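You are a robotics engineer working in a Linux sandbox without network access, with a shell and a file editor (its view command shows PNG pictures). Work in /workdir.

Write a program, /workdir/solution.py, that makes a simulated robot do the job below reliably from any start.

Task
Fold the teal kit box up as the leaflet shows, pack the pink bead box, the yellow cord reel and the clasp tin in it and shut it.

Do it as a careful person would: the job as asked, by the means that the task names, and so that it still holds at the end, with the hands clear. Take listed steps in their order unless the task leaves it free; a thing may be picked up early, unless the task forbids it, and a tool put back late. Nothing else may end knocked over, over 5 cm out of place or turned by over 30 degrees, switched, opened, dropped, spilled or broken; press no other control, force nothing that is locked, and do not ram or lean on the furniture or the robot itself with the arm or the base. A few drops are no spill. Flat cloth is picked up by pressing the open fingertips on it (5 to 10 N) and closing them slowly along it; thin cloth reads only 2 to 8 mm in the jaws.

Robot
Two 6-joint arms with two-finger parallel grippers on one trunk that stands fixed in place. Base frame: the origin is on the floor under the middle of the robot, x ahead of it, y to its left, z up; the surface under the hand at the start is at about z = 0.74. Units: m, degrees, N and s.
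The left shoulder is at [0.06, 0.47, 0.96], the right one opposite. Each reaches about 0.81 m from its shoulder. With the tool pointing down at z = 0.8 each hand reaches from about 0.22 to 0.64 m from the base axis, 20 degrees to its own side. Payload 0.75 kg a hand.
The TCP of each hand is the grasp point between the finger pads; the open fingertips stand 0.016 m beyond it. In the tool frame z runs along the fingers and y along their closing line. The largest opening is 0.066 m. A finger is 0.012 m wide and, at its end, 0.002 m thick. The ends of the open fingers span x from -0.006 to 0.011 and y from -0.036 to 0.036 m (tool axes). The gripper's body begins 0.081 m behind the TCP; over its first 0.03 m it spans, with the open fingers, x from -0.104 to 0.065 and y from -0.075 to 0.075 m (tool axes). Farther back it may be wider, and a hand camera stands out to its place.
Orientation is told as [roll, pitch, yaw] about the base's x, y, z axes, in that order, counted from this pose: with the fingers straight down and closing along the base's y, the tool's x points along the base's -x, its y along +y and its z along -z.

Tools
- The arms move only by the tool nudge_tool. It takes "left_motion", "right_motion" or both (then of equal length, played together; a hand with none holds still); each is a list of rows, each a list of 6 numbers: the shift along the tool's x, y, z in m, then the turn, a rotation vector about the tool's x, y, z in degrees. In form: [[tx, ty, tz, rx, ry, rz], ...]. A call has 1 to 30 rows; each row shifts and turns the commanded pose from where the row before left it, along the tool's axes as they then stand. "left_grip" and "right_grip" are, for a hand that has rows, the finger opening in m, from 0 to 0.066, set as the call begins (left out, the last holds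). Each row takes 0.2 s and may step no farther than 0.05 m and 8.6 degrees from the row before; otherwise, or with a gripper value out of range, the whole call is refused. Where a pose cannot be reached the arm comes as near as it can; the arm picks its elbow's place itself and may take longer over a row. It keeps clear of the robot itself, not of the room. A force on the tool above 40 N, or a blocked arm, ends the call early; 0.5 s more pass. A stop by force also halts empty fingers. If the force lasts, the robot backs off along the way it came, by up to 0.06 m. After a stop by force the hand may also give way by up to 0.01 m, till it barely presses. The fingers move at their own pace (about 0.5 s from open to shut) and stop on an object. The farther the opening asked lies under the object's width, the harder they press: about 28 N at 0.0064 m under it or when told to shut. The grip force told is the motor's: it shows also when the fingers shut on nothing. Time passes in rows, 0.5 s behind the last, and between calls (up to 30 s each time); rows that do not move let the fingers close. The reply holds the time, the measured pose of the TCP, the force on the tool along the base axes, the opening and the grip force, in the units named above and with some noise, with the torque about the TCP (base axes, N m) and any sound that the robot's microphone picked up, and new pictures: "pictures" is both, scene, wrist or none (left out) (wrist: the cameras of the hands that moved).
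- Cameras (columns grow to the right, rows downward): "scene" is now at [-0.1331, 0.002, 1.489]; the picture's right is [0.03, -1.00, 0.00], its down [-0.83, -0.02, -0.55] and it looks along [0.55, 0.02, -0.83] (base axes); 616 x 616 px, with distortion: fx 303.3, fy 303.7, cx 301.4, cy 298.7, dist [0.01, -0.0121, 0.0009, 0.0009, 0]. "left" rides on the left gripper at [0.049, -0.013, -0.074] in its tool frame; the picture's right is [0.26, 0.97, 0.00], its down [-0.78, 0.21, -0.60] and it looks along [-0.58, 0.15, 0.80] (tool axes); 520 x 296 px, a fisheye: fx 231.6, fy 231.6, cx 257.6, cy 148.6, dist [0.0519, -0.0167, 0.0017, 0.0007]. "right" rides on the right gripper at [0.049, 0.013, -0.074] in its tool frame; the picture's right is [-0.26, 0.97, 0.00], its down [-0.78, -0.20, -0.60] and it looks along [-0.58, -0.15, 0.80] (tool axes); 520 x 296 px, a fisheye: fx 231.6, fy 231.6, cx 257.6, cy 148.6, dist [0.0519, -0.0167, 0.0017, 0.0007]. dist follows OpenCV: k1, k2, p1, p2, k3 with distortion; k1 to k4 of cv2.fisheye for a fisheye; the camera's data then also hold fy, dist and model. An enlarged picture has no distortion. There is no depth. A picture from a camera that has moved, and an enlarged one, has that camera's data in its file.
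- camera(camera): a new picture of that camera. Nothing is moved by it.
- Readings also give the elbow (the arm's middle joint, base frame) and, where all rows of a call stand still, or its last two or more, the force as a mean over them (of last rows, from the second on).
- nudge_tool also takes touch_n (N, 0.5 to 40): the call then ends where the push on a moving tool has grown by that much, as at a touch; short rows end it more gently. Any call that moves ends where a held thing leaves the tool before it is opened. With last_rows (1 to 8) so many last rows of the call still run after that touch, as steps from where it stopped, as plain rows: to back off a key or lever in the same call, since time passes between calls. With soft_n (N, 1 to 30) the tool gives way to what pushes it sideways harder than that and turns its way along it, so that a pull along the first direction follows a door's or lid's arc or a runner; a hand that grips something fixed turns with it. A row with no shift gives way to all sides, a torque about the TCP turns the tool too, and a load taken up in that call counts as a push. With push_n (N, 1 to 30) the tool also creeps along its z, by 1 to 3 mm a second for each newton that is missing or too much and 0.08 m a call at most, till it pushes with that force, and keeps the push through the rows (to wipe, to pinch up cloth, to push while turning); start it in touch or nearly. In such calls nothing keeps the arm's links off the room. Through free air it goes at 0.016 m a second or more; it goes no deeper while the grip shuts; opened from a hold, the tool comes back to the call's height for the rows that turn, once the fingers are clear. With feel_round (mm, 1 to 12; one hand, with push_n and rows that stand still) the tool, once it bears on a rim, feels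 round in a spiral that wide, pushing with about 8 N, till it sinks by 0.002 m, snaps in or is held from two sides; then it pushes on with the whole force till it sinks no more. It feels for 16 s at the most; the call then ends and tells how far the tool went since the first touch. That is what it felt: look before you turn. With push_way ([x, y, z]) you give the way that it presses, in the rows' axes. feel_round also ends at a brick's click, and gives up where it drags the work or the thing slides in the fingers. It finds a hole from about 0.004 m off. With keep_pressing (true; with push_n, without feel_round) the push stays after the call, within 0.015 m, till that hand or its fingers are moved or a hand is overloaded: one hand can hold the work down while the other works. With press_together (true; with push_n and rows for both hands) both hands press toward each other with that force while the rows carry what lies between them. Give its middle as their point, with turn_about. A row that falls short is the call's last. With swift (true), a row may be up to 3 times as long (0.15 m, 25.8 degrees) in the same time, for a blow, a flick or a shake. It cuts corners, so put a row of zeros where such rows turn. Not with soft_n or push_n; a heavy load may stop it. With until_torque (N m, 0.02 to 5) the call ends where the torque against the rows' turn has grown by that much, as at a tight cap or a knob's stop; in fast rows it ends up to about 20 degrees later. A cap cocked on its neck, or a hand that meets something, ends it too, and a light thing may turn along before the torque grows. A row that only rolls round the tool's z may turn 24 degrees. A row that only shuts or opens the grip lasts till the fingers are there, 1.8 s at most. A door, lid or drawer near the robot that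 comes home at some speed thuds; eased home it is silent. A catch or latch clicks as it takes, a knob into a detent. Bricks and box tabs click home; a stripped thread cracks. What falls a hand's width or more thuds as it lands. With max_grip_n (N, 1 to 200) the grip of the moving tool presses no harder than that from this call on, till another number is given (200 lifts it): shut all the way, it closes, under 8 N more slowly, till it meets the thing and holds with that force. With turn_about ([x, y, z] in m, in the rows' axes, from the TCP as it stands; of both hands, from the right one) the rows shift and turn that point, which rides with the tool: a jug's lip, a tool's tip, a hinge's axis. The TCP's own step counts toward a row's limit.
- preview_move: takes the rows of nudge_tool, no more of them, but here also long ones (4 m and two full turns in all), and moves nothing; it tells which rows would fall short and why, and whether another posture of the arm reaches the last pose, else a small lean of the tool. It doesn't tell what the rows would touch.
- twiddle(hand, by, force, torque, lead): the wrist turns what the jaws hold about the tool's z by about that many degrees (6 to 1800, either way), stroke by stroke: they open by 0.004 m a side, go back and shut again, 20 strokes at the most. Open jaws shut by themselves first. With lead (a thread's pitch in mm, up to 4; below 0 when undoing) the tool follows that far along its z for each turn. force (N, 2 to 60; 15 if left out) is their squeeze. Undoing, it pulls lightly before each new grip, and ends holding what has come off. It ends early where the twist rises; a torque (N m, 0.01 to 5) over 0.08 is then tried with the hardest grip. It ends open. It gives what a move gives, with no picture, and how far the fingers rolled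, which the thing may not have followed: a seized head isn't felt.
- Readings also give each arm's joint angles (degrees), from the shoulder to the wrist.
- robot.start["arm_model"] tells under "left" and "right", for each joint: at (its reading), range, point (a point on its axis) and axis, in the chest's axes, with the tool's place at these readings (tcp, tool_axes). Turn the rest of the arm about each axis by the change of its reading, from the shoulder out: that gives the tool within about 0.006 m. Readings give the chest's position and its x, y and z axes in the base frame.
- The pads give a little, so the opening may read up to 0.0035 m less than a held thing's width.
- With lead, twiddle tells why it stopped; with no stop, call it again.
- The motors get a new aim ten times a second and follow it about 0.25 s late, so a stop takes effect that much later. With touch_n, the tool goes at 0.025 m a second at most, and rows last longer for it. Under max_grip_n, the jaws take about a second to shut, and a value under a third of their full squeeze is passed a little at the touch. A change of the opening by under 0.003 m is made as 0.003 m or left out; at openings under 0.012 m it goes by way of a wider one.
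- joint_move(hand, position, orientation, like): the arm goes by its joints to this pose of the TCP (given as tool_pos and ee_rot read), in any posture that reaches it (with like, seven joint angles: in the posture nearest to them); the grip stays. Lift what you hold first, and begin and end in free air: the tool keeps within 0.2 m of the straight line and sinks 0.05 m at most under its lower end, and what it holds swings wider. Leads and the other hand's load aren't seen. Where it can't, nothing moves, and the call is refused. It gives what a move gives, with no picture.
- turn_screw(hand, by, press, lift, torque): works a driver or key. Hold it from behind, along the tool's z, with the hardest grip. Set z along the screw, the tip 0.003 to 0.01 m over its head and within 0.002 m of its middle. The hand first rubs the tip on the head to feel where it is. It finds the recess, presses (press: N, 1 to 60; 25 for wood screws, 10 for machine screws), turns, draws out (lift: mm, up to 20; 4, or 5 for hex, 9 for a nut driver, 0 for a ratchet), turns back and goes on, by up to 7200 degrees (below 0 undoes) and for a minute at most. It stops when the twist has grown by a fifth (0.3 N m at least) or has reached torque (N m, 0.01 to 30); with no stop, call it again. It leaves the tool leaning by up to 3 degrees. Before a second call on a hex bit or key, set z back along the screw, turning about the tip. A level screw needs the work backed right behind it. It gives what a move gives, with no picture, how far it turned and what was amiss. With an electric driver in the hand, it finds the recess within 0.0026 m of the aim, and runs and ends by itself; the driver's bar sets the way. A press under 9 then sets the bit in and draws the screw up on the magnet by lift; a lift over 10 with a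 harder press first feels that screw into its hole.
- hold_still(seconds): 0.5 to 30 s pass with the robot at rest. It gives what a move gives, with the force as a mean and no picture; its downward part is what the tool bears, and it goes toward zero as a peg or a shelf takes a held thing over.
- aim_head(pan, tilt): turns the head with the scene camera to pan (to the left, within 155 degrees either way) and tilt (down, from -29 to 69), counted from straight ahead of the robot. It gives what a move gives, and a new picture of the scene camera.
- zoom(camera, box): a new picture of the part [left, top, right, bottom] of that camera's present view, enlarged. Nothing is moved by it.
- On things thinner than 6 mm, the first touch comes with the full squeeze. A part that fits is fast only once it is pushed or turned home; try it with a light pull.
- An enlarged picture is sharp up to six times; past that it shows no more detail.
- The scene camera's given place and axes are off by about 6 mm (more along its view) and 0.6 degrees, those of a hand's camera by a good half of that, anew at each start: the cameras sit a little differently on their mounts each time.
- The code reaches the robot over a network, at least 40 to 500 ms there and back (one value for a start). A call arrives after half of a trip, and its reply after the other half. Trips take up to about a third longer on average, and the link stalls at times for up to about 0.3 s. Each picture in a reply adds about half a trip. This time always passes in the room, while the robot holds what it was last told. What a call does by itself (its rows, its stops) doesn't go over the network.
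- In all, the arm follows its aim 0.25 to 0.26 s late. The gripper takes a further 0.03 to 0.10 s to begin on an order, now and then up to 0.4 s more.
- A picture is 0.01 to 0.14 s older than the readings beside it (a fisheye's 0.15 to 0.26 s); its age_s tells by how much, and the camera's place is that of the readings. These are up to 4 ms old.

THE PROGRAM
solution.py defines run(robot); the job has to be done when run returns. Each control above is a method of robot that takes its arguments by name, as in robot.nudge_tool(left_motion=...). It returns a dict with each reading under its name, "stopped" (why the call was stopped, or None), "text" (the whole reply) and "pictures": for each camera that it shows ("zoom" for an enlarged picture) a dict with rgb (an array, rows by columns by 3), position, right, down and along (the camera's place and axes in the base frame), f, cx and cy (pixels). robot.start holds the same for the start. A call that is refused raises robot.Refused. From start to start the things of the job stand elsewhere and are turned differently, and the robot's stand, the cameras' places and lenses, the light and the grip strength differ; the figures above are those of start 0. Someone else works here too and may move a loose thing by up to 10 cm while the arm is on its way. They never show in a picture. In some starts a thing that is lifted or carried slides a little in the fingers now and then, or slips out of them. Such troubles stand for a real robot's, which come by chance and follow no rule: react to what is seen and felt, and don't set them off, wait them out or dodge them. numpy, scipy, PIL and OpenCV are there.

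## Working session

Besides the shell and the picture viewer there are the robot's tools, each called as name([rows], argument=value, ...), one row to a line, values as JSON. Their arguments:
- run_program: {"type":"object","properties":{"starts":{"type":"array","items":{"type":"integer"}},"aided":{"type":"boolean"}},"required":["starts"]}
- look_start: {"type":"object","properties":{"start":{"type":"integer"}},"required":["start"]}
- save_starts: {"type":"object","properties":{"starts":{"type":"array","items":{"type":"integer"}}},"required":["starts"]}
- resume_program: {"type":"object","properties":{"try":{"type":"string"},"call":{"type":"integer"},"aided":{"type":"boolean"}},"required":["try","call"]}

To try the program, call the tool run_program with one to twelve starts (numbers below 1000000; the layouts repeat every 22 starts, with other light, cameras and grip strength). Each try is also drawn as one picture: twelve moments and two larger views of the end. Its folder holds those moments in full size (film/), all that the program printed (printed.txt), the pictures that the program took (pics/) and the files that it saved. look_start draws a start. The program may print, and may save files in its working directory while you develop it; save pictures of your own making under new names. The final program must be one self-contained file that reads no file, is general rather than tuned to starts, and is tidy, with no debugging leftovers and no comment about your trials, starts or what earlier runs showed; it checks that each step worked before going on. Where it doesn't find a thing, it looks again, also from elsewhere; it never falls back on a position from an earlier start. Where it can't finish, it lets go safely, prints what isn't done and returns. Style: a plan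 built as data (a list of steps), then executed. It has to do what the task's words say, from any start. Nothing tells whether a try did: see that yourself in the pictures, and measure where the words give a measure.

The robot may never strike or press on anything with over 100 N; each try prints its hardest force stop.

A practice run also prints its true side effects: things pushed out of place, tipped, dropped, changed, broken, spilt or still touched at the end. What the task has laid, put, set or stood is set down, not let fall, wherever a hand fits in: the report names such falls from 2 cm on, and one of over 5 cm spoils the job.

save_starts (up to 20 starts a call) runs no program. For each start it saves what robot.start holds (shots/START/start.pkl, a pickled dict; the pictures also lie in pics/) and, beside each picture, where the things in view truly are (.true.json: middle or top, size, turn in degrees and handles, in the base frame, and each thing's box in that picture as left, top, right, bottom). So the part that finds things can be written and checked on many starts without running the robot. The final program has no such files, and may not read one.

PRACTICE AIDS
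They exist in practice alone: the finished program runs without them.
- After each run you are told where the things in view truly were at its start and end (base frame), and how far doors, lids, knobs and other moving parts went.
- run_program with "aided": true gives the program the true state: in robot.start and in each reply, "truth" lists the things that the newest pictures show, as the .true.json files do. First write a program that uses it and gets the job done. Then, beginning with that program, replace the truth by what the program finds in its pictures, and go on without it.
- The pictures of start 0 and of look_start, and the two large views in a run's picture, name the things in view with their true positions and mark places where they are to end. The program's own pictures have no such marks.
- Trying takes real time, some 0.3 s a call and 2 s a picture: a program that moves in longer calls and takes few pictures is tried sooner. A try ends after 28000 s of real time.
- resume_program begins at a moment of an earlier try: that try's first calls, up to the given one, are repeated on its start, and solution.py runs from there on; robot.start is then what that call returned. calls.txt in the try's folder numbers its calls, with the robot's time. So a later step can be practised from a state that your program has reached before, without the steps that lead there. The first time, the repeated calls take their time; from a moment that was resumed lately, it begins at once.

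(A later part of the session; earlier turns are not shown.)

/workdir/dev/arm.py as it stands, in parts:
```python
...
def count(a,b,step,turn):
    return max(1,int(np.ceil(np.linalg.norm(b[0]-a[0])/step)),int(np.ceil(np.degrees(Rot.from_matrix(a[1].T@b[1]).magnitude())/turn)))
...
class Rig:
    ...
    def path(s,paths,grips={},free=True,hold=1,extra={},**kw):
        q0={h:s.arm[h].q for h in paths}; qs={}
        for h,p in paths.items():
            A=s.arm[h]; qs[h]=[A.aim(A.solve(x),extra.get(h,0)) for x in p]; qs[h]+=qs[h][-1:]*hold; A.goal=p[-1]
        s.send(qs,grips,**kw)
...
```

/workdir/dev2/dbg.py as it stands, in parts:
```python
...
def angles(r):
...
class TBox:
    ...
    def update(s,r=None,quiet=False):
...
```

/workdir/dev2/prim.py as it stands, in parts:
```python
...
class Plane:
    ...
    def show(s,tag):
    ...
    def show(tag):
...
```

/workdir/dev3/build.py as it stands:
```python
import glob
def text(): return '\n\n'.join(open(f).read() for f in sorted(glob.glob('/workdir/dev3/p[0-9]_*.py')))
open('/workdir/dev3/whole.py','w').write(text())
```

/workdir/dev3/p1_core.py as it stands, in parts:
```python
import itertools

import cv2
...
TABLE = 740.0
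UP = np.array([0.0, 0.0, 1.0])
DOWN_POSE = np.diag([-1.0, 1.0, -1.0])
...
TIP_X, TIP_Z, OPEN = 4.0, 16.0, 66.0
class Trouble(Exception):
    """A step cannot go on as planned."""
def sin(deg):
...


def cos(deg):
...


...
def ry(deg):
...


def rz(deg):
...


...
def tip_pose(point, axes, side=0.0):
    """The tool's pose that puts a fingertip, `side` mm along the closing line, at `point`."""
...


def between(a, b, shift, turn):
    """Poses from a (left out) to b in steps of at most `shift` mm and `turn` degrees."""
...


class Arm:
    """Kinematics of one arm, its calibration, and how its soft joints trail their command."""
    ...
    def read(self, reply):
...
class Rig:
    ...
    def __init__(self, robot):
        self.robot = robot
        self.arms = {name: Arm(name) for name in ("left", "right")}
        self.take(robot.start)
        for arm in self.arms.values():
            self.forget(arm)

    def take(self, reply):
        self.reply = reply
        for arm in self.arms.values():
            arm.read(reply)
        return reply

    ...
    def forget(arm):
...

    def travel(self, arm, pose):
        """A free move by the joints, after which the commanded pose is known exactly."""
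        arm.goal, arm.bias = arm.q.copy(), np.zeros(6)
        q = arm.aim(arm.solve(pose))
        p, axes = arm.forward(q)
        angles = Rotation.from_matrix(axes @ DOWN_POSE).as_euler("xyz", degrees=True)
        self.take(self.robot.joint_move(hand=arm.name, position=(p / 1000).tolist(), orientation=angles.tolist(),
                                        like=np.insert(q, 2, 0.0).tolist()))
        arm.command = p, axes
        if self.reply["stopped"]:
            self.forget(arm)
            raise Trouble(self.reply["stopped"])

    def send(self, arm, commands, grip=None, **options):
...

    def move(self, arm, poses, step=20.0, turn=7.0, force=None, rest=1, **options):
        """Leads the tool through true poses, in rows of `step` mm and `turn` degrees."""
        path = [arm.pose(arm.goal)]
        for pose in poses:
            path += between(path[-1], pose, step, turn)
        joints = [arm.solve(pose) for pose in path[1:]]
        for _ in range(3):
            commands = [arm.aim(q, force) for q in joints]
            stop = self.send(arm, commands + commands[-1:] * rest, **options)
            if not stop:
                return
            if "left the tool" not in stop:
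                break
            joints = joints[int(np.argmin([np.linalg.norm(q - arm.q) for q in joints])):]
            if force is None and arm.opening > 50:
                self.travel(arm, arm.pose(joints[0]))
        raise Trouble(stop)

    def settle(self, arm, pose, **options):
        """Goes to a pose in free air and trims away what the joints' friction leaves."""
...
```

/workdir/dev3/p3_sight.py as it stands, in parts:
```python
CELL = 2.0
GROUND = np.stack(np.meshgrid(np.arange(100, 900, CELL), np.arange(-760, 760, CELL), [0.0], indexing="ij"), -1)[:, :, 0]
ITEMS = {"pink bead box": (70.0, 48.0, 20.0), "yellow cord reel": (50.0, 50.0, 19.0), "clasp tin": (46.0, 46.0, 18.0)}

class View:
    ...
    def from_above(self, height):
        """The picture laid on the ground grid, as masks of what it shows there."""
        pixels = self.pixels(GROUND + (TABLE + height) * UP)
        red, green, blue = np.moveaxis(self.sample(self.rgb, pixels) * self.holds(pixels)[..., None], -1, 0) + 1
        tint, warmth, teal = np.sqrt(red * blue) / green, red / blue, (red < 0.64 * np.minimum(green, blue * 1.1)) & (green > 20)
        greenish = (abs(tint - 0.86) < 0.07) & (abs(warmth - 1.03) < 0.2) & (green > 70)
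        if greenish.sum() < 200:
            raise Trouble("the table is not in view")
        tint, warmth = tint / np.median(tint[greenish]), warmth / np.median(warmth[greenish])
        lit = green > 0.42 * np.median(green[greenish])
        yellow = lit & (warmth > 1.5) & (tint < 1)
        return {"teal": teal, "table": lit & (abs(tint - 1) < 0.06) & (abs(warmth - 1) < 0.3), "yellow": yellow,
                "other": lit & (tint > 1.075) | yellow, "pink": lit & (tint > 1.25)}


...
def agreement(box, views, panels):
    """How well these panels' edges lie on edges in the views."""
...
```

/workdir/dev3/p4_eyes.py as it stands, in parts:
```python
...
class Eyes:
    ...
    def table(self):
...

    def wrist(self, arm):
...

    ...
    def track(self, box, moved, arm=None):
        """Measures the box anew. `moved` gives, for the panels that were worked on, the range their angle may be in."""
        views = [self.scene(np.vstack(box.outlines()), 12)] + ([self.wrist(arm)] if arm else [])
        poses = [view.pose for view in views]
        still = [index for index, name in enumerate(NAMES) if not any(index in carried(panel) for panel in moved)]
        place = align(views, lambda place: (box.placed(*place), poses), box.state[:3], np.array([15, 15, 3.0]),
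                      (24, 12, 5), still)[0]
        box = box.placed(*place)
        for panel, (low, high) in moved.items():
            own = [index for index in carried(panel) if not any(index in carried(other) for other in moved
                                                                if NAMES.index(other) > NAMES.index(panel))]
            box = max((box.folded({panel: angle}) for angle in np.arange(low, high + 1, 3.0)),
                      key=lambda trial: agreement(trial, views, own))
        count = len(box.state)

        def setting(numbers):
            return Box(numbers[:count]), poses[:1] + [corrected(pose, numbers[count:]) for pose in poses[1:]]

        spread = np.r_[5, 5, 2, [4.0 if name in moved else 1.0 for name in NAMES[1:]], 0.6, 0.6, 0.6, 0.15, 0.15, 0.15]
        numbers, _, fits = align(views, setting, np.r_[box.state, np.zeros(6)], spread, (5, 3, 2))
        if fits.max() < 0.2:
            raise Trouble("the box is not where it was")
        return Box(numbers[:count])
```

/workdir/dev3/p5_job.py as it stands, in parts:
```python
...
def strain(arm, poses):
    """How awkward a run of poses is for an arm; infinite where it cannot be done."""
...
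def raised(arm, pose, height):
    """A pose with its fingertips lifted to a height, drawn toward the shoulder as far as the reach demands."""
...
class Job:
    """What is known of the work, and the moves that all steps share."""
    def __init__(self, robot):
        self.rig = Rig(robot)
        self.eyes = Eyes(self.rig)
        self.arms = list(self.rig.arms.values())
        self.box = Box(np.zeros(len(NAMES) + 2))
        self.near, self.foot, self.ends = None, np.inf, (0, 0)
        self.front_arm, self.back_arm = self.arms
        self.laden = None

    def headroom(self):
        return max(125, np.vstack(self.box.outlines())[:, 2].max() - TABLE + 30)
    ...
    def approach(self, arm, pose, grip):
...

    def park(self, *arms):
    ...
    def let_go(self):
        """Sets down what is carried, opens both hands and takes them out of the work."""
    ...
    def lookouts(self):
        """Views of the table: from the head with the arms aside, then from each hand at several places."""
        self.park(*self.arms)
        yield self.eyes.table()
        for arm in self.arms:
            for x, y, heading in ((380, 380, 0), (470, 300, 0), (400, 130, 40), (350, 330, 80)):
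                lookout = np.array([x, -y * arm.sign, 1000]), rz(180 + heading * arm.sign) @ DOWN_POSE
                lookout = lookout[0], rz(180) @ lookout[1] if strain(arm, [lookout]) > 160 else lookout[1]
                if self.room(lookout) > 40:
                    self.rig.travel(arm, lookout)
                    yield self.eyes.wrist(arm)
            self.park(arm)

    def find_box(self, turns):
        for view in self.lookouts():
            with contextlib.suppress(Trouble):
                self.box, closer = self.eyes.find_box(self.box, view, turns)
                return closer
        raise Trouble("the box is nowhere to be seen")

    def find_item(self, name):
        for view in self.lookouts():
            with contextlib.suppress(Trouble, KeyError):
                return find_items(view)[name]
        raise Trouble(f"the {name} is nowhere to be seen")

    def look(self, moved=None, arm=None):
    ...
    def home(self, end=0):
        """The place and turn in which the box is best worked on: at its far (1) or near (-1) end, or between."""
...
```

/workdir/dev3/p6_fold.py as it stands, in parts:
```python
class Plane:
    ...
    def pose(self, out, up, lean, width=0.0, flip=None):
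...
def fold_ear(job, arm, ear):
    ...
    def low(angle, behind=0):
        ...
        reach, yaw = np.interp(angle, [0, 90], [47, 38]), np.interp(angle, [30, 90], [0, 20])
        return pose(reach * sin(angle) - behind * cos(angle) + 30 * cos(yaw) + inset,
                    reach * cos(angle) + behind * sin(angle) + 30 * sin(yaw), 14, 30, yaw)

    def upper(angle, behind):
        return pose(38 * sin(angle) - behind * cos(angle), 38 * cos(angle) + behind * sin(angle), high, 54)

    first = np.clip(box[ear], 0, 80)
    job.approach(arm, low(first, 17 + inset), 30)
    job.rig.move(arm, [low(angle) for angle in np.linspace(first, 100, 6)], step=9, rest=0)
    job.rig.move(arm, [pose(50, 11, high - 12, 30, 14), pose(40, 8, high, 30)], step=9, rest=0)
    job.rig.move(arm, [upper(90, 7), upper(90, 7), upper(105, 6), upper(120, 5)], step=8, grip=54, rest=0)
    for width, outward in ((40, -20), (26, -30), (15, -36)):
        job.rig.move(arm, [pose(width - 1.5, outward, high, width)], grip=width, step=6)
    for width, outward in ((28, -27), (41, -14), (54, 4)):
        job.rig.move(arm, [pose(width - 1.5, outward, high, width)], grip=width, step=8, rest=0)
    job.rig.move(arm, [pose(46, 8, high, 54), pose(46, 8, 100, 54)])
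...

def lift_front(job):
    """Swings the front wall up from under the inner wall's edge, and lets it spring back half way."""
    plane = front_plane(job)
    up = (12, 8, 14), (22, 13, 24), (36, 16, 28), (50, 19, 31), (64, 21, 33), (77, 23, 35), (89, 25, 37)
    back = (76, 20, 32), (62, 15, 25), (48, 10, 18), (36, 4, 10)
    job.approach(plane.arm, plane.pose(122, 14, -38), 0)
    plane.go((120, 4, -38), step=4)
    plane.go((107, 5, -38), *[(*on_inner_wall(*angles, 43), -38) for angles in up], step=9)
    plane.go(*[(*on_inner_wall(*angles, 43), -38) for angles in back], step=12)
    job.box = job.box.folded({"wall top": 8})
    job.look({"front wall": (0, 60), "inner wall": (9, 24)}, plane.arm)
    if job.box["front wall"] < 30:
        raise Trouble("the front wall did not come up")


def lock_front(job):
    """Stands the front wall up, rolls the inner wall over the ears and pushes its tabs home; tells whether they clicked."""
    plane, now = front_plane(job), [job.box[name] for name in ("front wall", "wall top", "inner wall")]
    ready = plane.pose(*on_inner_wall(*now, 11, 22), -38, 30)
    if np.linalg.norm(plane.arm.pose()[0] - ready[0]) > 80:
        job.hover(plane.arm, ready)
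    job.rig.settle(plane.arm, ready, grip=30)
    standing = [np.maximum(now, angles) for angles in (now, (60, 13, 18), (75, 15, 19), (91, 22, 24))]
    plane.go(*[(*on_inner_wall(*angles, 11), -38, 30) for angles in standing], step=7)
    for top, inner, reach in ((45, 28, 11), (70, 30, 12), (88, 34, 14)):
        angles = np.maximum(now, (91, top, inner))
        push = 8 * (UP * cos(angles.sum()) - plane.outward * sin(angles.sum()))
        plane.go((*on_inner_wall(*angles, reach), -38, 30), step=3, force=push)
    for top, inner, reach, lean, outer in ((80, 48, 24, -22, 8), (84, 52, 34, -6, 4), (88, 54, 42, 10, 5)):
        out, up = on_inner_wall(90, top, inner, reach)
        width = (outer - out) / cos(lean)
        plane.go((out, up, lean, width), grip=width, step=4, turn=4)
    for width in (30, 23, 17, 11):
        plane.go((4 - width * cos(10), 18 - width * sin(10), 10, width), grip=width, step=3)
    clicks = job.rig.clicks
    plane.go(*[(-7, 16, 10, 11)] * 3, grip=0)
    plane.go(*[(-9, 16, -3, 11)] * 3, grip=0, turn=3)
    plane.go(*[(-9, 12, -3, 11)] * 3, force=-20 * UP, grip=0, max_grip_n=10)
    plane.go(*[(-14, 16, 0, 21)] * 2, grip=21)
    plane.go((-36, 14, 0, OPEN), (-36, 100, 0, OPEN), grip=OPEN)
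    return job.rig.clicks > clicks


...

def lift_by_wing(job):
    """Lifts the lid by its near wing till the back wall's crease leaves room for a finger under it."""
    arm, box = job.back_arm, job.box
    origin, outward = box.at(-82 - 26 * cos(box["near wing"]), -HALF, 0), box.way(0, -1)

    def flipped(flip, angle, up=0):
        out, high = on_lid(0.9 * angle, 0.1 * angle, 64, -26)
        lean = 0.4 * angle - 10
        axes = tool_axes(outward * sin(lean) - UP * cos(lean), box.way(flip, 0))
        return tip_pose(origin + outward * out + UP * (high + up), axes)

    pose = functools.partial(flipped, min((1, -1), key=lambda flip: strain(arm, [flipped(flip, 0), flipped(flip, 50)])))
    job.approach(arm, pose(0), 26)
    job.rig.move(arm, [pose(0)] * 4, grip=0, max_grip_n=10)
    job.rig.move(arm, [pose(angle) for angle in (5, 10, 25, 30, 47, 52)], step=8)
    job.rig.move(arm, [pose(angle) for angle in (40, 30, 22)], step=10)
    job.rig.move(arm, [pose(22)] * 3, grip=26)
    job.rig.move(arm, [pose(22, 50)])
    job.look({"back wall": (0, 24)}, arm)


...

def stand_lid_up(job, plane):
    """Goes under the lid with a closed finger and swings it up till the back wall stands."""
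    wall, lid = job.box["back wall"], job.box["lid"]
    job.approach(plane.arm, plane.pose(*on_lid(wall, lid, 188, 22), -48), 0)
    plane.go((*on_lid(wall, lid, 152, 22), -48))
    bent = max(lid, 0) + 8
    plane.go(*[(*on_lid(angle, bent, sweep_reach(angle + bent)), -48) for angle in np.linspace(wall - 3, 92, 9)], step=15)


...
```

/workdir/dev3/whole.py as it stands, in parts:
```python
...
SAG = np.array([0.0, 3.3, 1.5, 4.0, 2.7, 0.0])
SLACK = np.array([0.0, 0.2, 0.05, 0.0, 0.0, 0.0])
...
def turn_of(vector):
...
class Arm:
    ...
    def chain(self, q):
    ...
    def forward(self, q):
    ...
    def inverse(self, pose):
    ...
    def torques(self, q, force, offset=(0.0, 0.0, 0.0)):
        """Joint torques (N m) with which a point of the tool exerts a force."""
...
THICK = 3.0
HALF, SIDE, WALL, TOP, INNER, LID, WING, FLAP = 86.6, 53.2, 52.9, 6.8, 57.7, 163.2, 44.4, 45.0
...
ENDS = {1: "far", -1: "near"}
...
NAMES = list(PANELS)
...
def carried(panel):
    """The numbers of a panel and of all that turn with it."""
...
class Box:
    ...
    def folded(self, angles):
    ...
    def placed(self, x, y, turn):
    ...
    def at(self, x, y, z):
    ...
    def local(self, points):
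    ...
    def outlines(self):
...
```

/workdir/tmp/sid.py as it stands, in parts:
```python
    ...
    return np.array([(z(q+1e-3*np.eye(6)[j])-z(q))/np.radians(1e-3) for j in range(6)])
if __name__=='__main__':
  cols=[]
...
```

```bash
cd /workdir; cat > dev3/p7_pack.py <<'E'
# Places on the box's floor (ahead, to the left) and the fingers' closing direction there; the first takes the bead box.
SPOTS = [((-27, 27), 45), ((36, -22), 45), ((-28, -45), -31)]
FINGER_POINTS = np.array([[TIP_X, side * (35 + back / 4), TIP_Z - back] for side in (-1, 1) for back in range(0, 75, 12)])


def obstacles(job, name):
    """Points on the box's edges and round the tops of the other things to pack."""
    points = [np.linspace(a, b, 12) for outline in job.box.outlines() for a, b in zip(outline, np.roll(outline, 1, 0))]
    ring = np.array([[cos(angle), sin(angle), 1] for angle in range(0, 360, 20)])
    for other, (place, turn) in job.items.items():
        if other != name:
            length, width, height = ITEMS[other]
            rim = np.clip(ring * (1.3 if length > width else 1), -1, 1) * [length / 2, width / 2, height]
            points.append(place + rim @ rz(turn).T)
    return np.vstack(points)


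def grasp_pose(place, closing, lean):
    """The tool's pose that holds a thing standing at `place`, leaning about its closing direction."""
    axes = rz(closing - 90) @ ry(lean) @ DOWN_POSE
    return tip_pose(place + 11 * UP + 7 * axes[:, 2], axes)


def carrying(job, name, closing, lean, goal, goal_closing):
    """The tool's poses from taking a thing to setting it down, no higher between than the way demands."""
    place, points = job.items[name][0], obstacles(job, name)
    way = np.linspace(place, goal, 15)
    passed = np.linalg.norm((points[:, None] - way)[..., :2], axis=2).min(1) < 65
    height = points[passed, 2].max(initial=TABLE) + 20
    start, finish = grasp_pose(place, closing, lean), grasp_pose(goal, goal_closing, lean)
    return [start, (start[0] + (height - place[2]) * UP, start[1]), (finish[0] + (height - goal[2]) * UP, finish[1]), finish]


def best_way(job, name, goals):
    """The arm, closing direction, lean and goal that suit best. A goal is (place, closing directions or None, cost)."""
    place, turn = job.items[name]
    closings = np.arange(0, 360, 20) if ITEMS[name][0] == ITEMS[name][1] else turn + np.array([90, 270])
    points, best = obstacles(job, name), (np.inf, None)
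    points = points[points[:, 2] > TABLE + 6]
    for arm, closing, lean in itertools.product(job.arms, closings, (0, 10, -10, 20, -20, 28, -28, 36, -36)):
        start = grasp_pose(place, closing, lean)
        above = start[0] + 70 * UP, start[1]
        if strain(arm, [start, above]) + 6 * abs(lean) > best[0] or job.room(start) < 8:
            continue
        gap = np.linalg.norm(points[:, None] - start[0] - FINGER_POINTS @ start[1].T, axis=2).min(initial=99)
        for goal, goal_closings, cost in goals:
            for goal_closing in goal_closings or closing + np.arange(-60, 61, 30):
                poses = carrying(job, name, closing, lean, goal, goal_closing)
                poses = [above, *poses[:2], *between(poses[1], poses[2], 60, 30), poses[3]]
                total = strain(arm, poses) + 6 * abs(lean) + 40 * max(0, 14 - gap) + cost
                if total < best[0] and min(job.room(pose) for pose in poses) > 8:
                    best = total, (arm, closing, lean, goal, goal_closing)
    if not best[1]:
        raise Trouble(f"no arm can take the {name} where it has to go")
    return best[1]


def move_item(job, name, goals):
    """Looks at a thing from close above till it is sure of its place, then carries it to the best of the goals."""
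    width = ITEMS[name][1]
    for _ in range(4):
        arm, closing, lean, goal, goal_closing = best_way(job, name, goals)
        place, turn = job.items[name]
        job.park(*(other for other in job.arms if other is not arm))
        start = grasp_pose(place, closing, lean)
        job.approach(arm, (start[0] + 70 * UP, start[1]), OPEN)
        if not job.notice(job.eyes.wrist(arm), name):
            job.find_item(name)
            continue
        twist = (job.items[name][1] - turn + 90) % 180 - 90 if ITEMS[name][0] > width else 0
        if np.linalg.norm(job.items[name][0] - place) < 15 and abs(twist) < 15:
            break
    else:
        raise Trouble(f"the {name} does not stay where it is seen")
    start, *way, finish = carrying(job, name, closing + twist, lean, goal, goal_closing)
    job.rig.settle(arm, (start[0] + 28 * UP, start[1]))
    job.rig.move(arm, [start], step=6)
    if arm.pose()[0][2] > start[0][2] + 6:
        raise Trouble(f"a finger landed on the {name}")
    job.rig.move(arm, [start], rest=5, grip=0, max_grip_n=16)
    job.laden = arm
    for poses, step in ((way, 15), ([(finish[0] + 14 * UP, finish[1])], 12), ([finish], 4)):
        if not width - 9 < arm.opening < width + 9:
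            raise Trouble(f"the {name} is not in the fingers")
        job.rig.move(arm, poses, step=step, turn=5, laden=True)
    job.laden = None
    job.rig.move(arm, [finish], rest=3, grip=arm.opening + 10)
    job.rig.move(arm, [raised(arm, finish, 90)], step=12)
    job.items[name] = goal, goal_closing - 90
    if not job.notice(job.eyes.wrist(arm), name):
        job.find_item(name)


def in_the_way(job, points, margin):
    """Which points lie where the box or the hands will have to pass."""
    homes = [job.box.placed(*job.home(end)) for end in ENDS]
    if job.front_arm.sign > 0:
        homes.append(homes[0].placed(homes[0].middle[0], 0, homes[0].turn))
    passed = [job.box.placed(*place) for place in np.linspace(job.box.state[:3], homes[0].state[:3], 4)]
    zones = [(box, 140, -350, 200) for box in passed]
    zones += [(box, *zone) for box in homes for zone in ((160, -370, 220), (55, -465, 345))]
    inside = np.zeros(len(points), bool)
    for box, half, back, front in zones:
        x, y, _ = box.local(points).T
        inside |= np.hypot(np.maximum(abs(x) - half, 0), y - np.clip(y, back, front)) < margin
    return inside


def free_places(job, name):
    """Clear places on the table, out of the way and within easy reach, nearest to the thing first."""
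    job.park(*job.arms)
    ground = job.eyes.table().from_above(0)
    free = cv2.morphologyEx(np.uint8(ground["table"]), cv2.MORPH_CLOSE, np.ones((5, 5)))
    room = CELL * ndimage.distance_transform_edt(free | ground["teal"])[::8, ::8]
    places = GROUND[::8, ::8][room > 62] + TABLE * UP
    reach = np.min([np.linalg.norm((places - arm.shoulder)[:, :2], axis=1) for arm in job.arms], 0)
    places = places[~in_the_way(job, places, 58) & (reach > 280) & (reach < 550) & (places[:, 0] > 290)]
    return sorted(places, key=lambda place: np.linalg.norm(place - job.items[name][0]))


def clear(job):
    """Sets the things to pack aside where they lie in the way of the folding."""
    for name in ITEMS:
        job.find_item(name)
    for name in ITEMS:
        margin = np.hypot(*ITEMS[name][:2]) / 2
        if in_the_way(job, job.items[name][0][None], margin)[0]:
            move_item(job, name, [(place, None, 2 * rank) for rank, place in enumerate(free_places(job, name)[:40:4])])
            if in_the_way(job, job.items[name][0][None], margin)[0]:
                raise Trouble(f"the {name} still lies in the way")


def is_packed(job, name):
    return (abs(job.box.local(job.items[name][0])[:2]) < 72).all()


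def pack(job, name):
    job.find_item(name)
    if is_packed(job, name):
        return
    job.look()
    goals, square = [], (job.box.turn + 90) % 180 - 90
    for index, (offset, closing) in enumerate(SPOTS[:1] if name == "pink bead box" else SPOTS):
        place = job.box.at(0, -2, THICK) + rz(square) @ [*offset, 0]
        gap = min(np.linalg.norm(place - job.items[other][0]) for other in ITEMS if other != name)
        goals.append((place, [square + closing, square + closing + 180],
                      30 * max(0, 55 - gap) + 100 * (index != list(ITEMS).index(name))))
    move_item(job, name, goals)
    if not is_packed(job, name):
        raise Trouble(f"the {name} is not in the box")
E
cat > dev3/p8_plan.py <<'E'
# What each step achieves, the function that does and checks it, and that function's arguments.
PLAN = [
    ("find and measure the blank", calibrate, ()),
    ("clear the work area", clear, ()),
    ("loosen the inner wall", crease, ("inner wall", "front_arm", (0, 139.5), INNER, 13, 160, 30)),
    ("fold the far side up", crease, ("far side", "front_arm", (HALF, 50), SIDE, 76)),
    ("fold the near side up", crease, ("near side", "front_arm", (-HALF, 50), SIDE, 76)),
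    ("fold the front ears in", fold_ears, ("front", "front_arm", "back_arm", -110, 25)),
    ("fold the back ears in", fold_ears, ("back", "back_arm", "front_arm", 120, 15)),
    ("check that the work area is clear", clear, ()),
    ("fold the front wall up and lock the inner wall", roll_front, ()),
    ("fold the far wing up", crease, ("far wing", "back_arm", (82, -236), WING, 84)),
    ("fold the near wing up", crease, ("near wing", "back_arm", (-82, -236), WING, 84)),
    ("fold the flap up", crease, ("flap", "back_arm", (0, -303), FLAP, 65, 135)),
    ("fold the back wall up", raise_back, ()),
    *((f"pack the {name}", pack, (name,)) for name in ITEMS),
    ("shut the lid", shut, ()),
]
ATTEMPTS = 4


def carry_out(job, title, step, arguments):
    """Does one step, starting afresh from a new look at the box when it goes wrong; tells whether it worked."""
    for attempt in range(ATTEMPTS):
        try:
            if attempt and step is not calibrate:
                job.find_box(job.box.turn + np.arange(-48, 49, 8))
            step(job, *arguments)
            print("done:", title)
            return True
        except (Trouble, job.rig.robot.Refused) as trouble:
            print(f"trouble ({title}): {trouble}")
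            job.let_go()
    return False


def run(robot):
    job = Job(robot)
    for index, step in enumerate(PLAN):
        if not carry_out(job, *step):
            print("not done:", "; ".join(title for title, _, _ in PLAN[index:]))
            return
E
python3 - <<'E'
import re
p='/workdir/dev3/p1_core.py'; s=open(p).read()
s=s.replace("import itertools\n","import contextlib\nimport functools\nimport itertools\n")
s=s.replace('''        self.arms = {name: Arm(name) for name in ("left", "right")}
        self.take''','''        self.arms = {name: Arm(name) for name in ("left", "right")}
        self.clicks = 0
        self.take''')
s=s.replace('''        self.reply = reply
        for arm''','''        self.reply = reply
        self.clicks += reply["text"].count("click")
        for arm''')
s=s.replace('''        self.take(self.robot.joint_move(hand=arm.name, position=(p / 1000).tolist(), orientation=angles.tolist(),
                                        like=np.insert(q, 2, 0.0).tolist()))
''','''        try:
            self.take(self.robot.joint_move(hand=arm.name, position=(p / 1000).tolist(), orientation=angles.tolist(),
                                            like=np.insert(q, 2, 0.0).tolist()))
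        except self.robot.Refused as refusal:
            self.forget(arm)
            raise Trouble(str(refusal)) from refusal
''')
s=s.replace("force=None, rest=1, **options):","force=None, rest=1, laden=False, **options):")
s=s.replace('''if "left the tool" not in stop:''','''if laden or "left the tool" not in stop:''')
open(p,'w').write(s)
p='/workdir/dev3/p5_job.py'; s=open(p).read()
s=s.replace('''        self.laden = None

    def headroom''','''        self.items, self.laden = {}, None

    def headroom''')
s=s.replace('''    def find_item(self, name):
        for view in self.lookouts():
            with contextlib.suppress(Trouble, KeyError):
                return find_items(view)[name]
        raise Trouble(f"the {name} is nowhere to be seen")
''','''    def notice(self, view, *names):
        """Notes where a view shows these things; returns those that it does not show."""
        found = find_items(view)
        self.items.update({name: found[name] for name in names if name in found})
        return [name for name in names if name not in found]

    def find_items(self, *names):
        for view in self.lookouts():
            names = self.notice(view, *names)
            if not names:
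                return
        raise Trouble(f"the {names[0]} is nowhere to be seen")
''')
s=s.replace('''            for x, y, heading in ((380, 380, 0), (470, 300, 0), (400, 130, 40), (350, 330, 80)):
                lookout = np.array([x, -y * arm.sign, 1000]), rz(180 + heading * arm.sign) @ DOWN_POSE
                lookout = lookout[0], rz(180) @ lookout[1] if strain(arm, [lookout]) > 160 else lookout[1]
''','''            for x, y, heading in ((330, 400, 0), (480, 400, 0), (400, 220, 40), (340, 60, 60)):
                lookout = np.array([x, -y * arm.sign, 960]), rz(heading * arm.sign) @ DOWN_POSE
''')
open(p,'w').write(s)
p='/workdir/dev3/p7_pack.py'; s=open(p).read()
s=s.replace("if not job.notice(job.eyes.wrist(arm), name):","if job.notice(job.eyes.wrist(arm), name):").replace("job.find_item(name)","job.find_items(name)")
s=s.replace('''    for name in ITEMS:
        job.find_items(name)
''','''    job.find_items(*ITEMS)
''')
open(p,'w').write(s)
p='/workdir/dev3/p6_fold.py'; s=open(p).read()
s=s.replace("low(first, 17 + inset)","low(first, 15 + inset)")
open(p,'w').write(s)
p='/workdir/dev3/p8_plan.py'; s=open(p).read()
s=s.replace("except (Trouble, job.rig.robot.Refused) as trouble","except Trouble as trouble")
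open(p,'w').write(s)
p='/workdir/dev3/p4_eyes.py'; s=open(p).read()
s=s.replace('''        for panel, (low, high) in moved.items():
            own = [index for index in carried(panel) if not any(index in carried(other) for other in moved
                                                                if NAMES.index(other) > NAMES.index(panel))]
            box = max((box.folded({panel: angle}) for angle in np.arange(low, high + 1, 3.0)),
                      key=lambda trial: agreement(trial, views, own))
''','''        if moved:
            trials = itertools.product(*(np.arange(low, high + 1, 3.0) for low, high in moved.values()))
            box = max((box.folded(dict(zip(moved, angles))) for angles in trials),
                      key=lambda trial: agreement(trial, views, worked))
''')
s=s.replace('''        still = [index for index, name in enumerate(NAMES) if not any(index in carried(panel) for panel in moved)]
''','''        worked = [index for panel in moved for index in carried(panel)]
        still = [index for index in range(len(NAMES)) if index not in worked]
''')
s=s.replace("fits\n\n\n    def find_box","fits\n\n    def find_box")
open(p,'w').write(s)
p='/workdir/dev3/p3_sight.py'; s=open(p).read()
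s=s.replace('''        if greenish.sum() < 200:
            raise Trouble("the table is not in view")
''','''        if greenish.sum() < 200:
            return dict.fromkeys(("teal", "table", "yellow", "other", "pink"), np.zeros_like(teal))
''')
open(p,'w').write(s)
E
python3 dev3/build.py; python3 -c "
import sys; sys.path.insert(0,'dev3'); import whole"; python3 -c "
import pickle; st=pickle.load(open('shots/8/start.pkl','rb')); print({k:(v if k not in('pictures','arm_model') else '') for k,v in st.items()})" | cut -c1-1500
```

```text
{'stopped': None, 'text': 't: 0.0\nleft_tool_pos: [0.3565, 0.2192, 1.0469]\nleft_ee_rot: [0.4, 0.5, -0.1]\nleft_wrist_force: [0.4, 0.3, 0.1]\nleft_ft_torque: [-0.07, -0.04, 0.01]\nleft_opening: 0.066\nleft_finger_force: 0.2\nleft_joint angles: [40.2, 6.0, 0.0, 85.0, 0.0, 89.6, 40.1]\nleft_elbow: [0.1288, 0.4111, 1.252]\nright_tool_pos: [0.3325, -0.1217, 1.0097]\nright_ee_rot: [-0.6, 0.5, 0.0]\nright_wrist_force: [0.4, 1.0, -0.3]\nright_ft_torque: [0.01, -0.02, 0.02]\nright_opening: 0.066\nright_finger_force: 0.1\nright_joint angles: [52.0, 17.2, 0.0, 76.5, 0.0, 87.1, 51.9]\nright_elbow: [0.1501, -0.355, 1.229]\nchest position: [0.0002, -0.0, 0.9601]\nchest axes: [[1.0, 0.0, 0.0], [0.0, 1.0, 0.0], [0.0, 0.0, 1.0]]\nhead pan, tilt: [7.9, 48.5]', 't': 0.0, 'left_tool_pos': [0.3565, 0.2192, 1.0469], 'left_ee_rot': [0.4, 0.5, -0.1], 'left_wrist_force': [0.4, 0.3, 0.1], 'left_ft_torque': [-0.07, -0.04, 0.01], 'left_opening': 0.066, 'left_finger_force': 0.2, 'left_joint angles': [40.2, 6.0, 0.0, 85.0, 0.0, 89.6, 40.1], 'left_elbow': [0.1288, 0.4111, 1.252], 'right_tool_pos': [0.3325, -0.1217, 1.0097], 'right_ee_rot': [-0.6, 0.5, 0.0], 'right_wrist_force': [0.4, 1.0, -0.3], 'right_ft_torque': [0.01, -0.02, 0.02], 'right_opening': 0.066, 'right_finger_force':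 0.1, 'right_joint angles': [52.0, 17.2, 0.0, 76.5, 0.0, 87.1, 51.9], 'right_elbow': [0.1501, -0.355, 1.229], 'chest position': [0.0002, -0.0, 0.9601], 'chest axes': [[1.0, 0.0, 0.0], [0.0, 1.0, 0.0], [0.0, 0.0, 1.0]], 'head pan, 
```

```bash
cd /workdir; cat > dev3/mock.py <<'E'
"""dry run without the simulator: kinematics only, ideal box"""
import sys,pickle,time; sys.path.insert(0,'/workdir/dev3')
import whole as W
from whole import *
np.set_printoptions(precision=0,suppress=True,linewidth=200)
LAY=pickle.load(open('/workdir/tmp/layouts.pkl','rb'))
def seg(a,b,n=6): return np.linspace(a,b,n)
BODY=np.vstack([seg([-40,-78,-74],[-40,78,-74]),seg([25,-78,-74],[25,78,-74]),seg([-40,-78,-109],[-40,78,-109]),seg([25,-78,-109],[25,78,-109]),[[65,-20,-72],[65,20,-72],[65,0,-92]],seg([-105,-25,-99],[-105,25,-99],3),seg([-105,-25,-144],[-105,25,-144],3),seg([-70,0,-99],[-70,0,-144],2),seg([0,0,-110],[0,0,-230])])
class Robot:
    class Refused(Exception): pass
    def __init__(s,n):
        s.start=pickle.load(open(f'/workdir/shots/{n}/start.pkl','rb')); s.A={h:Arm(h) for h in('left','right')}; s.calls=0; s.rows=0; s.worst={}; s.step=''; s.held=None; s.job=None
        for a in s.A.values(): a.read(s.start); a.cmd=a.forward(a.q); a.w=66
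    def note(s,k,v):
        if v<s.worst.get(k,(1e9,))[0]: s.worst[k]=(round(v),s.step)
    def pts(s,a):
        p,R=a.forward(a.q); f=np.array([[4,sd*(a.w/2+b*.3),16-b] for sd in(1,-1) for b in range(0,80,15)]); _,_,P=a.chain(a.q)
        return p+np.vstack([BODY,f])@R.T,seg(P[2],P[3],8)
    def check(s,a,travel):
        (h1,f1),(h2,f2)=[s.pts(b) for b in s.A.values()]; d=lambda x,y:np.linalg.norm(x[:,None]-y,axis=2).min()
        s.note('hands',min(d(h1,h2),d(h1,f2)-30,d(f1,h2)-30,d(f1,f2)-60)); J=s.job
        if J and J.near:
            s.note('leaflet'+'T'*travel,J.room(a.forward(a.q))); h=s.pts(a)[0]
            s.note('body z',h[:len(BODY),2].min()-TABLE)
            if travel and 'measure' not in s.step:
                o=np.vstack([seg(p,q,10) for ol in J.box.outlines() for p,q in zip(ol,np.roll(ol,1,0))]); s.note('boxT',d(h,o))
            if travel: s.note('zT',h[:,2].min()-TABLE)
            s.note('platform',min([p[0] for p in h if p[2]<840]+[999]))
    def actual(s,a,q): return q-SLACK-SAG*a.torques(q,UP,(0,0,-140.))
    def reply(s):
        r={'stopped':None,'text':'click','t':s.calls}; s.calls+=1
        for h,a in s.A.items():
            p,R=a.forward(a.q); r.update({h+'_tool_pos':list(p/1000),h+'_ee_rot':list(Rotation.from_matrix(R@DOWN_POSE).as_euler('xyz',degrees=True)),h+'_joint angles':list(np.insert(a.q,2,0)),h+'_wrist_force':[0,0,12.],h+'_opening':a.w/1000})
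        return r
    def joint_move(s,hand,position,orientation,like):
        a=s.A[hand]; q=np.delete(like,2); a.cmd=a.forward(q)
        for a.q in np.linspace(a.q,s.actual(a,q),10): s.check(a,True)
        return s.reply()
    def nudge_tool(s,**k):
        h='left' if 'left_motion' in k else 'right'; a=s.A[h]
        if h+'_grip' in k: a.w=max(1000*k[h+'_grip'],s.held or 0)
        for r in k[h+'_motion']:
            assert np.linalg.norm(r[:3])<=.05 and np.linalg.norm(r[3:])<=8.6; s.rows+=1
            a.cmd=(a.cmd[0]+a.cmd[1]@r[:3]*1000,a.cmd[1]@turn_of(r[3:])); a.q=s.actual(a,a.inverse(a.cmd)); s.check(a,False)
        return s.reply()
    def hold_still(s,seconds): return s.reply()
class FakeView:
    def from_above(s,h):
        n,f,e=s.B; x,y=GROUND[...,0],GROUND[...,1]; t=(x>n)&(x<n+480)&(y>-620)&(y<560)&~((x>f)&(y>e[0])&(y<e[1]))
        for c,_ in s.I.values(): t&=np.hypot(x-c[0],y-c[1])>35
        return {'table':t,'teal':t&False}
def go(n,verbose=False,jitter=None):
    L=LAY[n]; rb=Robot(n); T={}; I={k:(v[0].copy(),v[1]) for k,v in L['items'].items()}; V=FakeView(); near,foot,ends=L['bounds']; mid=np.mean(ends); V.B=(near,foot,(min(ends[0],mid-150),max(ends[1],min(mid+150,170)))); V.I=I; pics=[0]; moves=[]
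    if jitter is not None:
        for k in I: I[k]=(I[k][0]+np.r_[jitter.uniform(-60,60,2),0],jitter.uniform(0,180))
    class Eyes(W.RealEyes):
        def __init__(s,rig):
            rb.aim_head=lambda **k:rb.start; super().__init__(rig)
        def table(s): pics[0]+=1; return V
        def wrist(s,arm): pics[0]+=1; return V
        def find_box(s,box,view,turns): pics[0]+=1; return (box if box.state[0] else box.placed(*L['box'])),V
        def calibrate(s,box,scene,shots): return box,np.ones(5)
        def track(s,box,moved,arm=None): pics[0]+=1+bool(arm); return box.folded({k:T.get(k,0) for k in moved})
    W.Eyes=Eyes; W.table_bounds=lambda v:V.B; W.find_items=lambda v:dict(I)
    def wrap(name,after):
        f=ORIG.setdefault(name,getattr(W,name))
        def g(*a):
            r=f(*a); after(*a); return r
        setattr(W,name,g)
    def st(job,plane,length,angle,*k):
        p=cur[2][0]; seq={'w':[0,13,34,70,88],'s':[0,8,24,37,68,80],'f':[0,11,31,57,72],'i':[0,6,17]}['i' if 'inner' in p else p.split()[-1][0]]; T[p]=min([v for v in seq if v>angle+1]+[99])
    wrap('stroke',st); wrap('fold_ear',lambda j,a,e:T.update({e:87})); wrap('brace',lambda *a:0); wrap('lift_front',lambda *a:0); wrap('lock_front',lambda j:T.update({'front wall':89.5,'inner wall':96})); wrap('lift_by_wing',lambda j:0)
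    def pre(name,upd):
        f=ORIG.setdefault(name,getattr(W,name))
        def g(*a): T.update(upd); return f(*a)
        setattr(W,name,g)
    pre('brace',{'near side':92}); pre('lift_front',{'front wall':46,'inner wall':15}); pre('lift_by_wing',{'back wall':11})
    wrap('stand_lid_up',lambda j,p:T.update({'back wall':88,'lid':92} if 'shut' in cur[0] else {'back wall':33}))
    f0=ORIG.setdefault('move_item',W.move_item)
    def mv(job,name,goals):
        rb.held=ITEMS[name][1]-2; t=time.time(); bw=best_way(job,name,goals); moves.append(f'{name.split()[-1]} {bw[0].name[0]} lean {bw[2]} {job.items[name][0][:2]}->{bw[3][:2]} {time.time()-t:.1f}s')
        W.find_items=lambda v:dict(job.items); f0(job,name,goals); I[name]=job.items[name]; W.find_items=lambda v:dict(I); rb.held=None
    W.move_item=mv
    job=rb.job=W.Job(rb)
    for cur in W.PLAN:
        rb.step=cur[0]
        try: cur[1](job,*cur[2])
        except Trouble as e:
            import traceback; print(n,'TROUBLE',cur[0],e,[(f.name,f.lineno) for f in traceback.extract_tb(e.__traceback__)][1:]); break
    print(n,'calls',rb.calls,'rows',rb.rows,'pics',pics[0],' '.join(f"{k}={v[0]}({v[1][-14:]})" for k,v in sorted(rb.worst.items())))
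    if verbose: print('   ','; '.join(moves))
ORIG={}; W.RealEyes=W.Eyes
if __name__=='__main__':
    for n in map(int,sys.argv[1:]): go(n,True)
E
time python3 dev3/mock.py 8 1 19
```

```text
8 calls 658 rows 2070 pics 147 body z=-5(he far side up) boxT=17(he far side up) hands=19(shut the lid) leaflet=11(llow cord reel) leafletT=59(llow cord reel) platform=195(e near side up) zT=45(e near wing up)
    box l lean 0 [488. 357.]->[580. 392.] 0.2s; tin r lean 0 [ 611. -292.]->[ 596. -392.] 14.7s; box l lean 0 [580. 392.]->[371. 115.] 0.0s; reel l lean -20 [666. 228.]->[434.  66.] 0.2s; tin r lean -10 [ 596. -392.]->[370.  43.] 2.5s
1 calls 667 rows 2127 pics 148 body z=-5(he far side up) boxT=17(he far side up) hands=42(e back wall up) leaflet=9(llow cord reel) leafletT=30(llow cord reel) platform=192(e near side up) zT=43(e near wing up)
    box l lean 0 [333. 405.]->[516. 440.] 0.3s; tin r lean 0 [ 389. -368.]->[ 516. -376.] 17.8s; box l lean 0 [516. 440.]->[368.  29.] 0.0s; reel l lean -10 [632. 269.]->[431. -20.] 0.1s; tin r lean 0 [ 516. -376.]->[367. -43.] 2.4s
19 calls 738 rows 2345 pics 157 body z=-1(he far side up) boxT=18(he far side up) hands=19(shut the lid) leaflet=-5(he far side up) leafletT=22( the work area) platform=176(e near side up) zT=45(ld the flap up)
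    box l lean 0 [469. 272.]->[500. 376.] 0.1s; reel l lean 0 [544. 190.]->[596. 360.] 0.6s; tin r lean 0 [ 366. -345.]->[ 388. -440.] 19.2s; box l lean 0 [500. 376.]->[338. 115.] 0.0s; reel l lean 0 [596. 360.]->[401.  66.] 0.1s; tin r lean -10 [ 388. -440.]->[337.  43.] 2.8s
real	2m19.844s
user	2m18.360s
sys	0m0.128s
```

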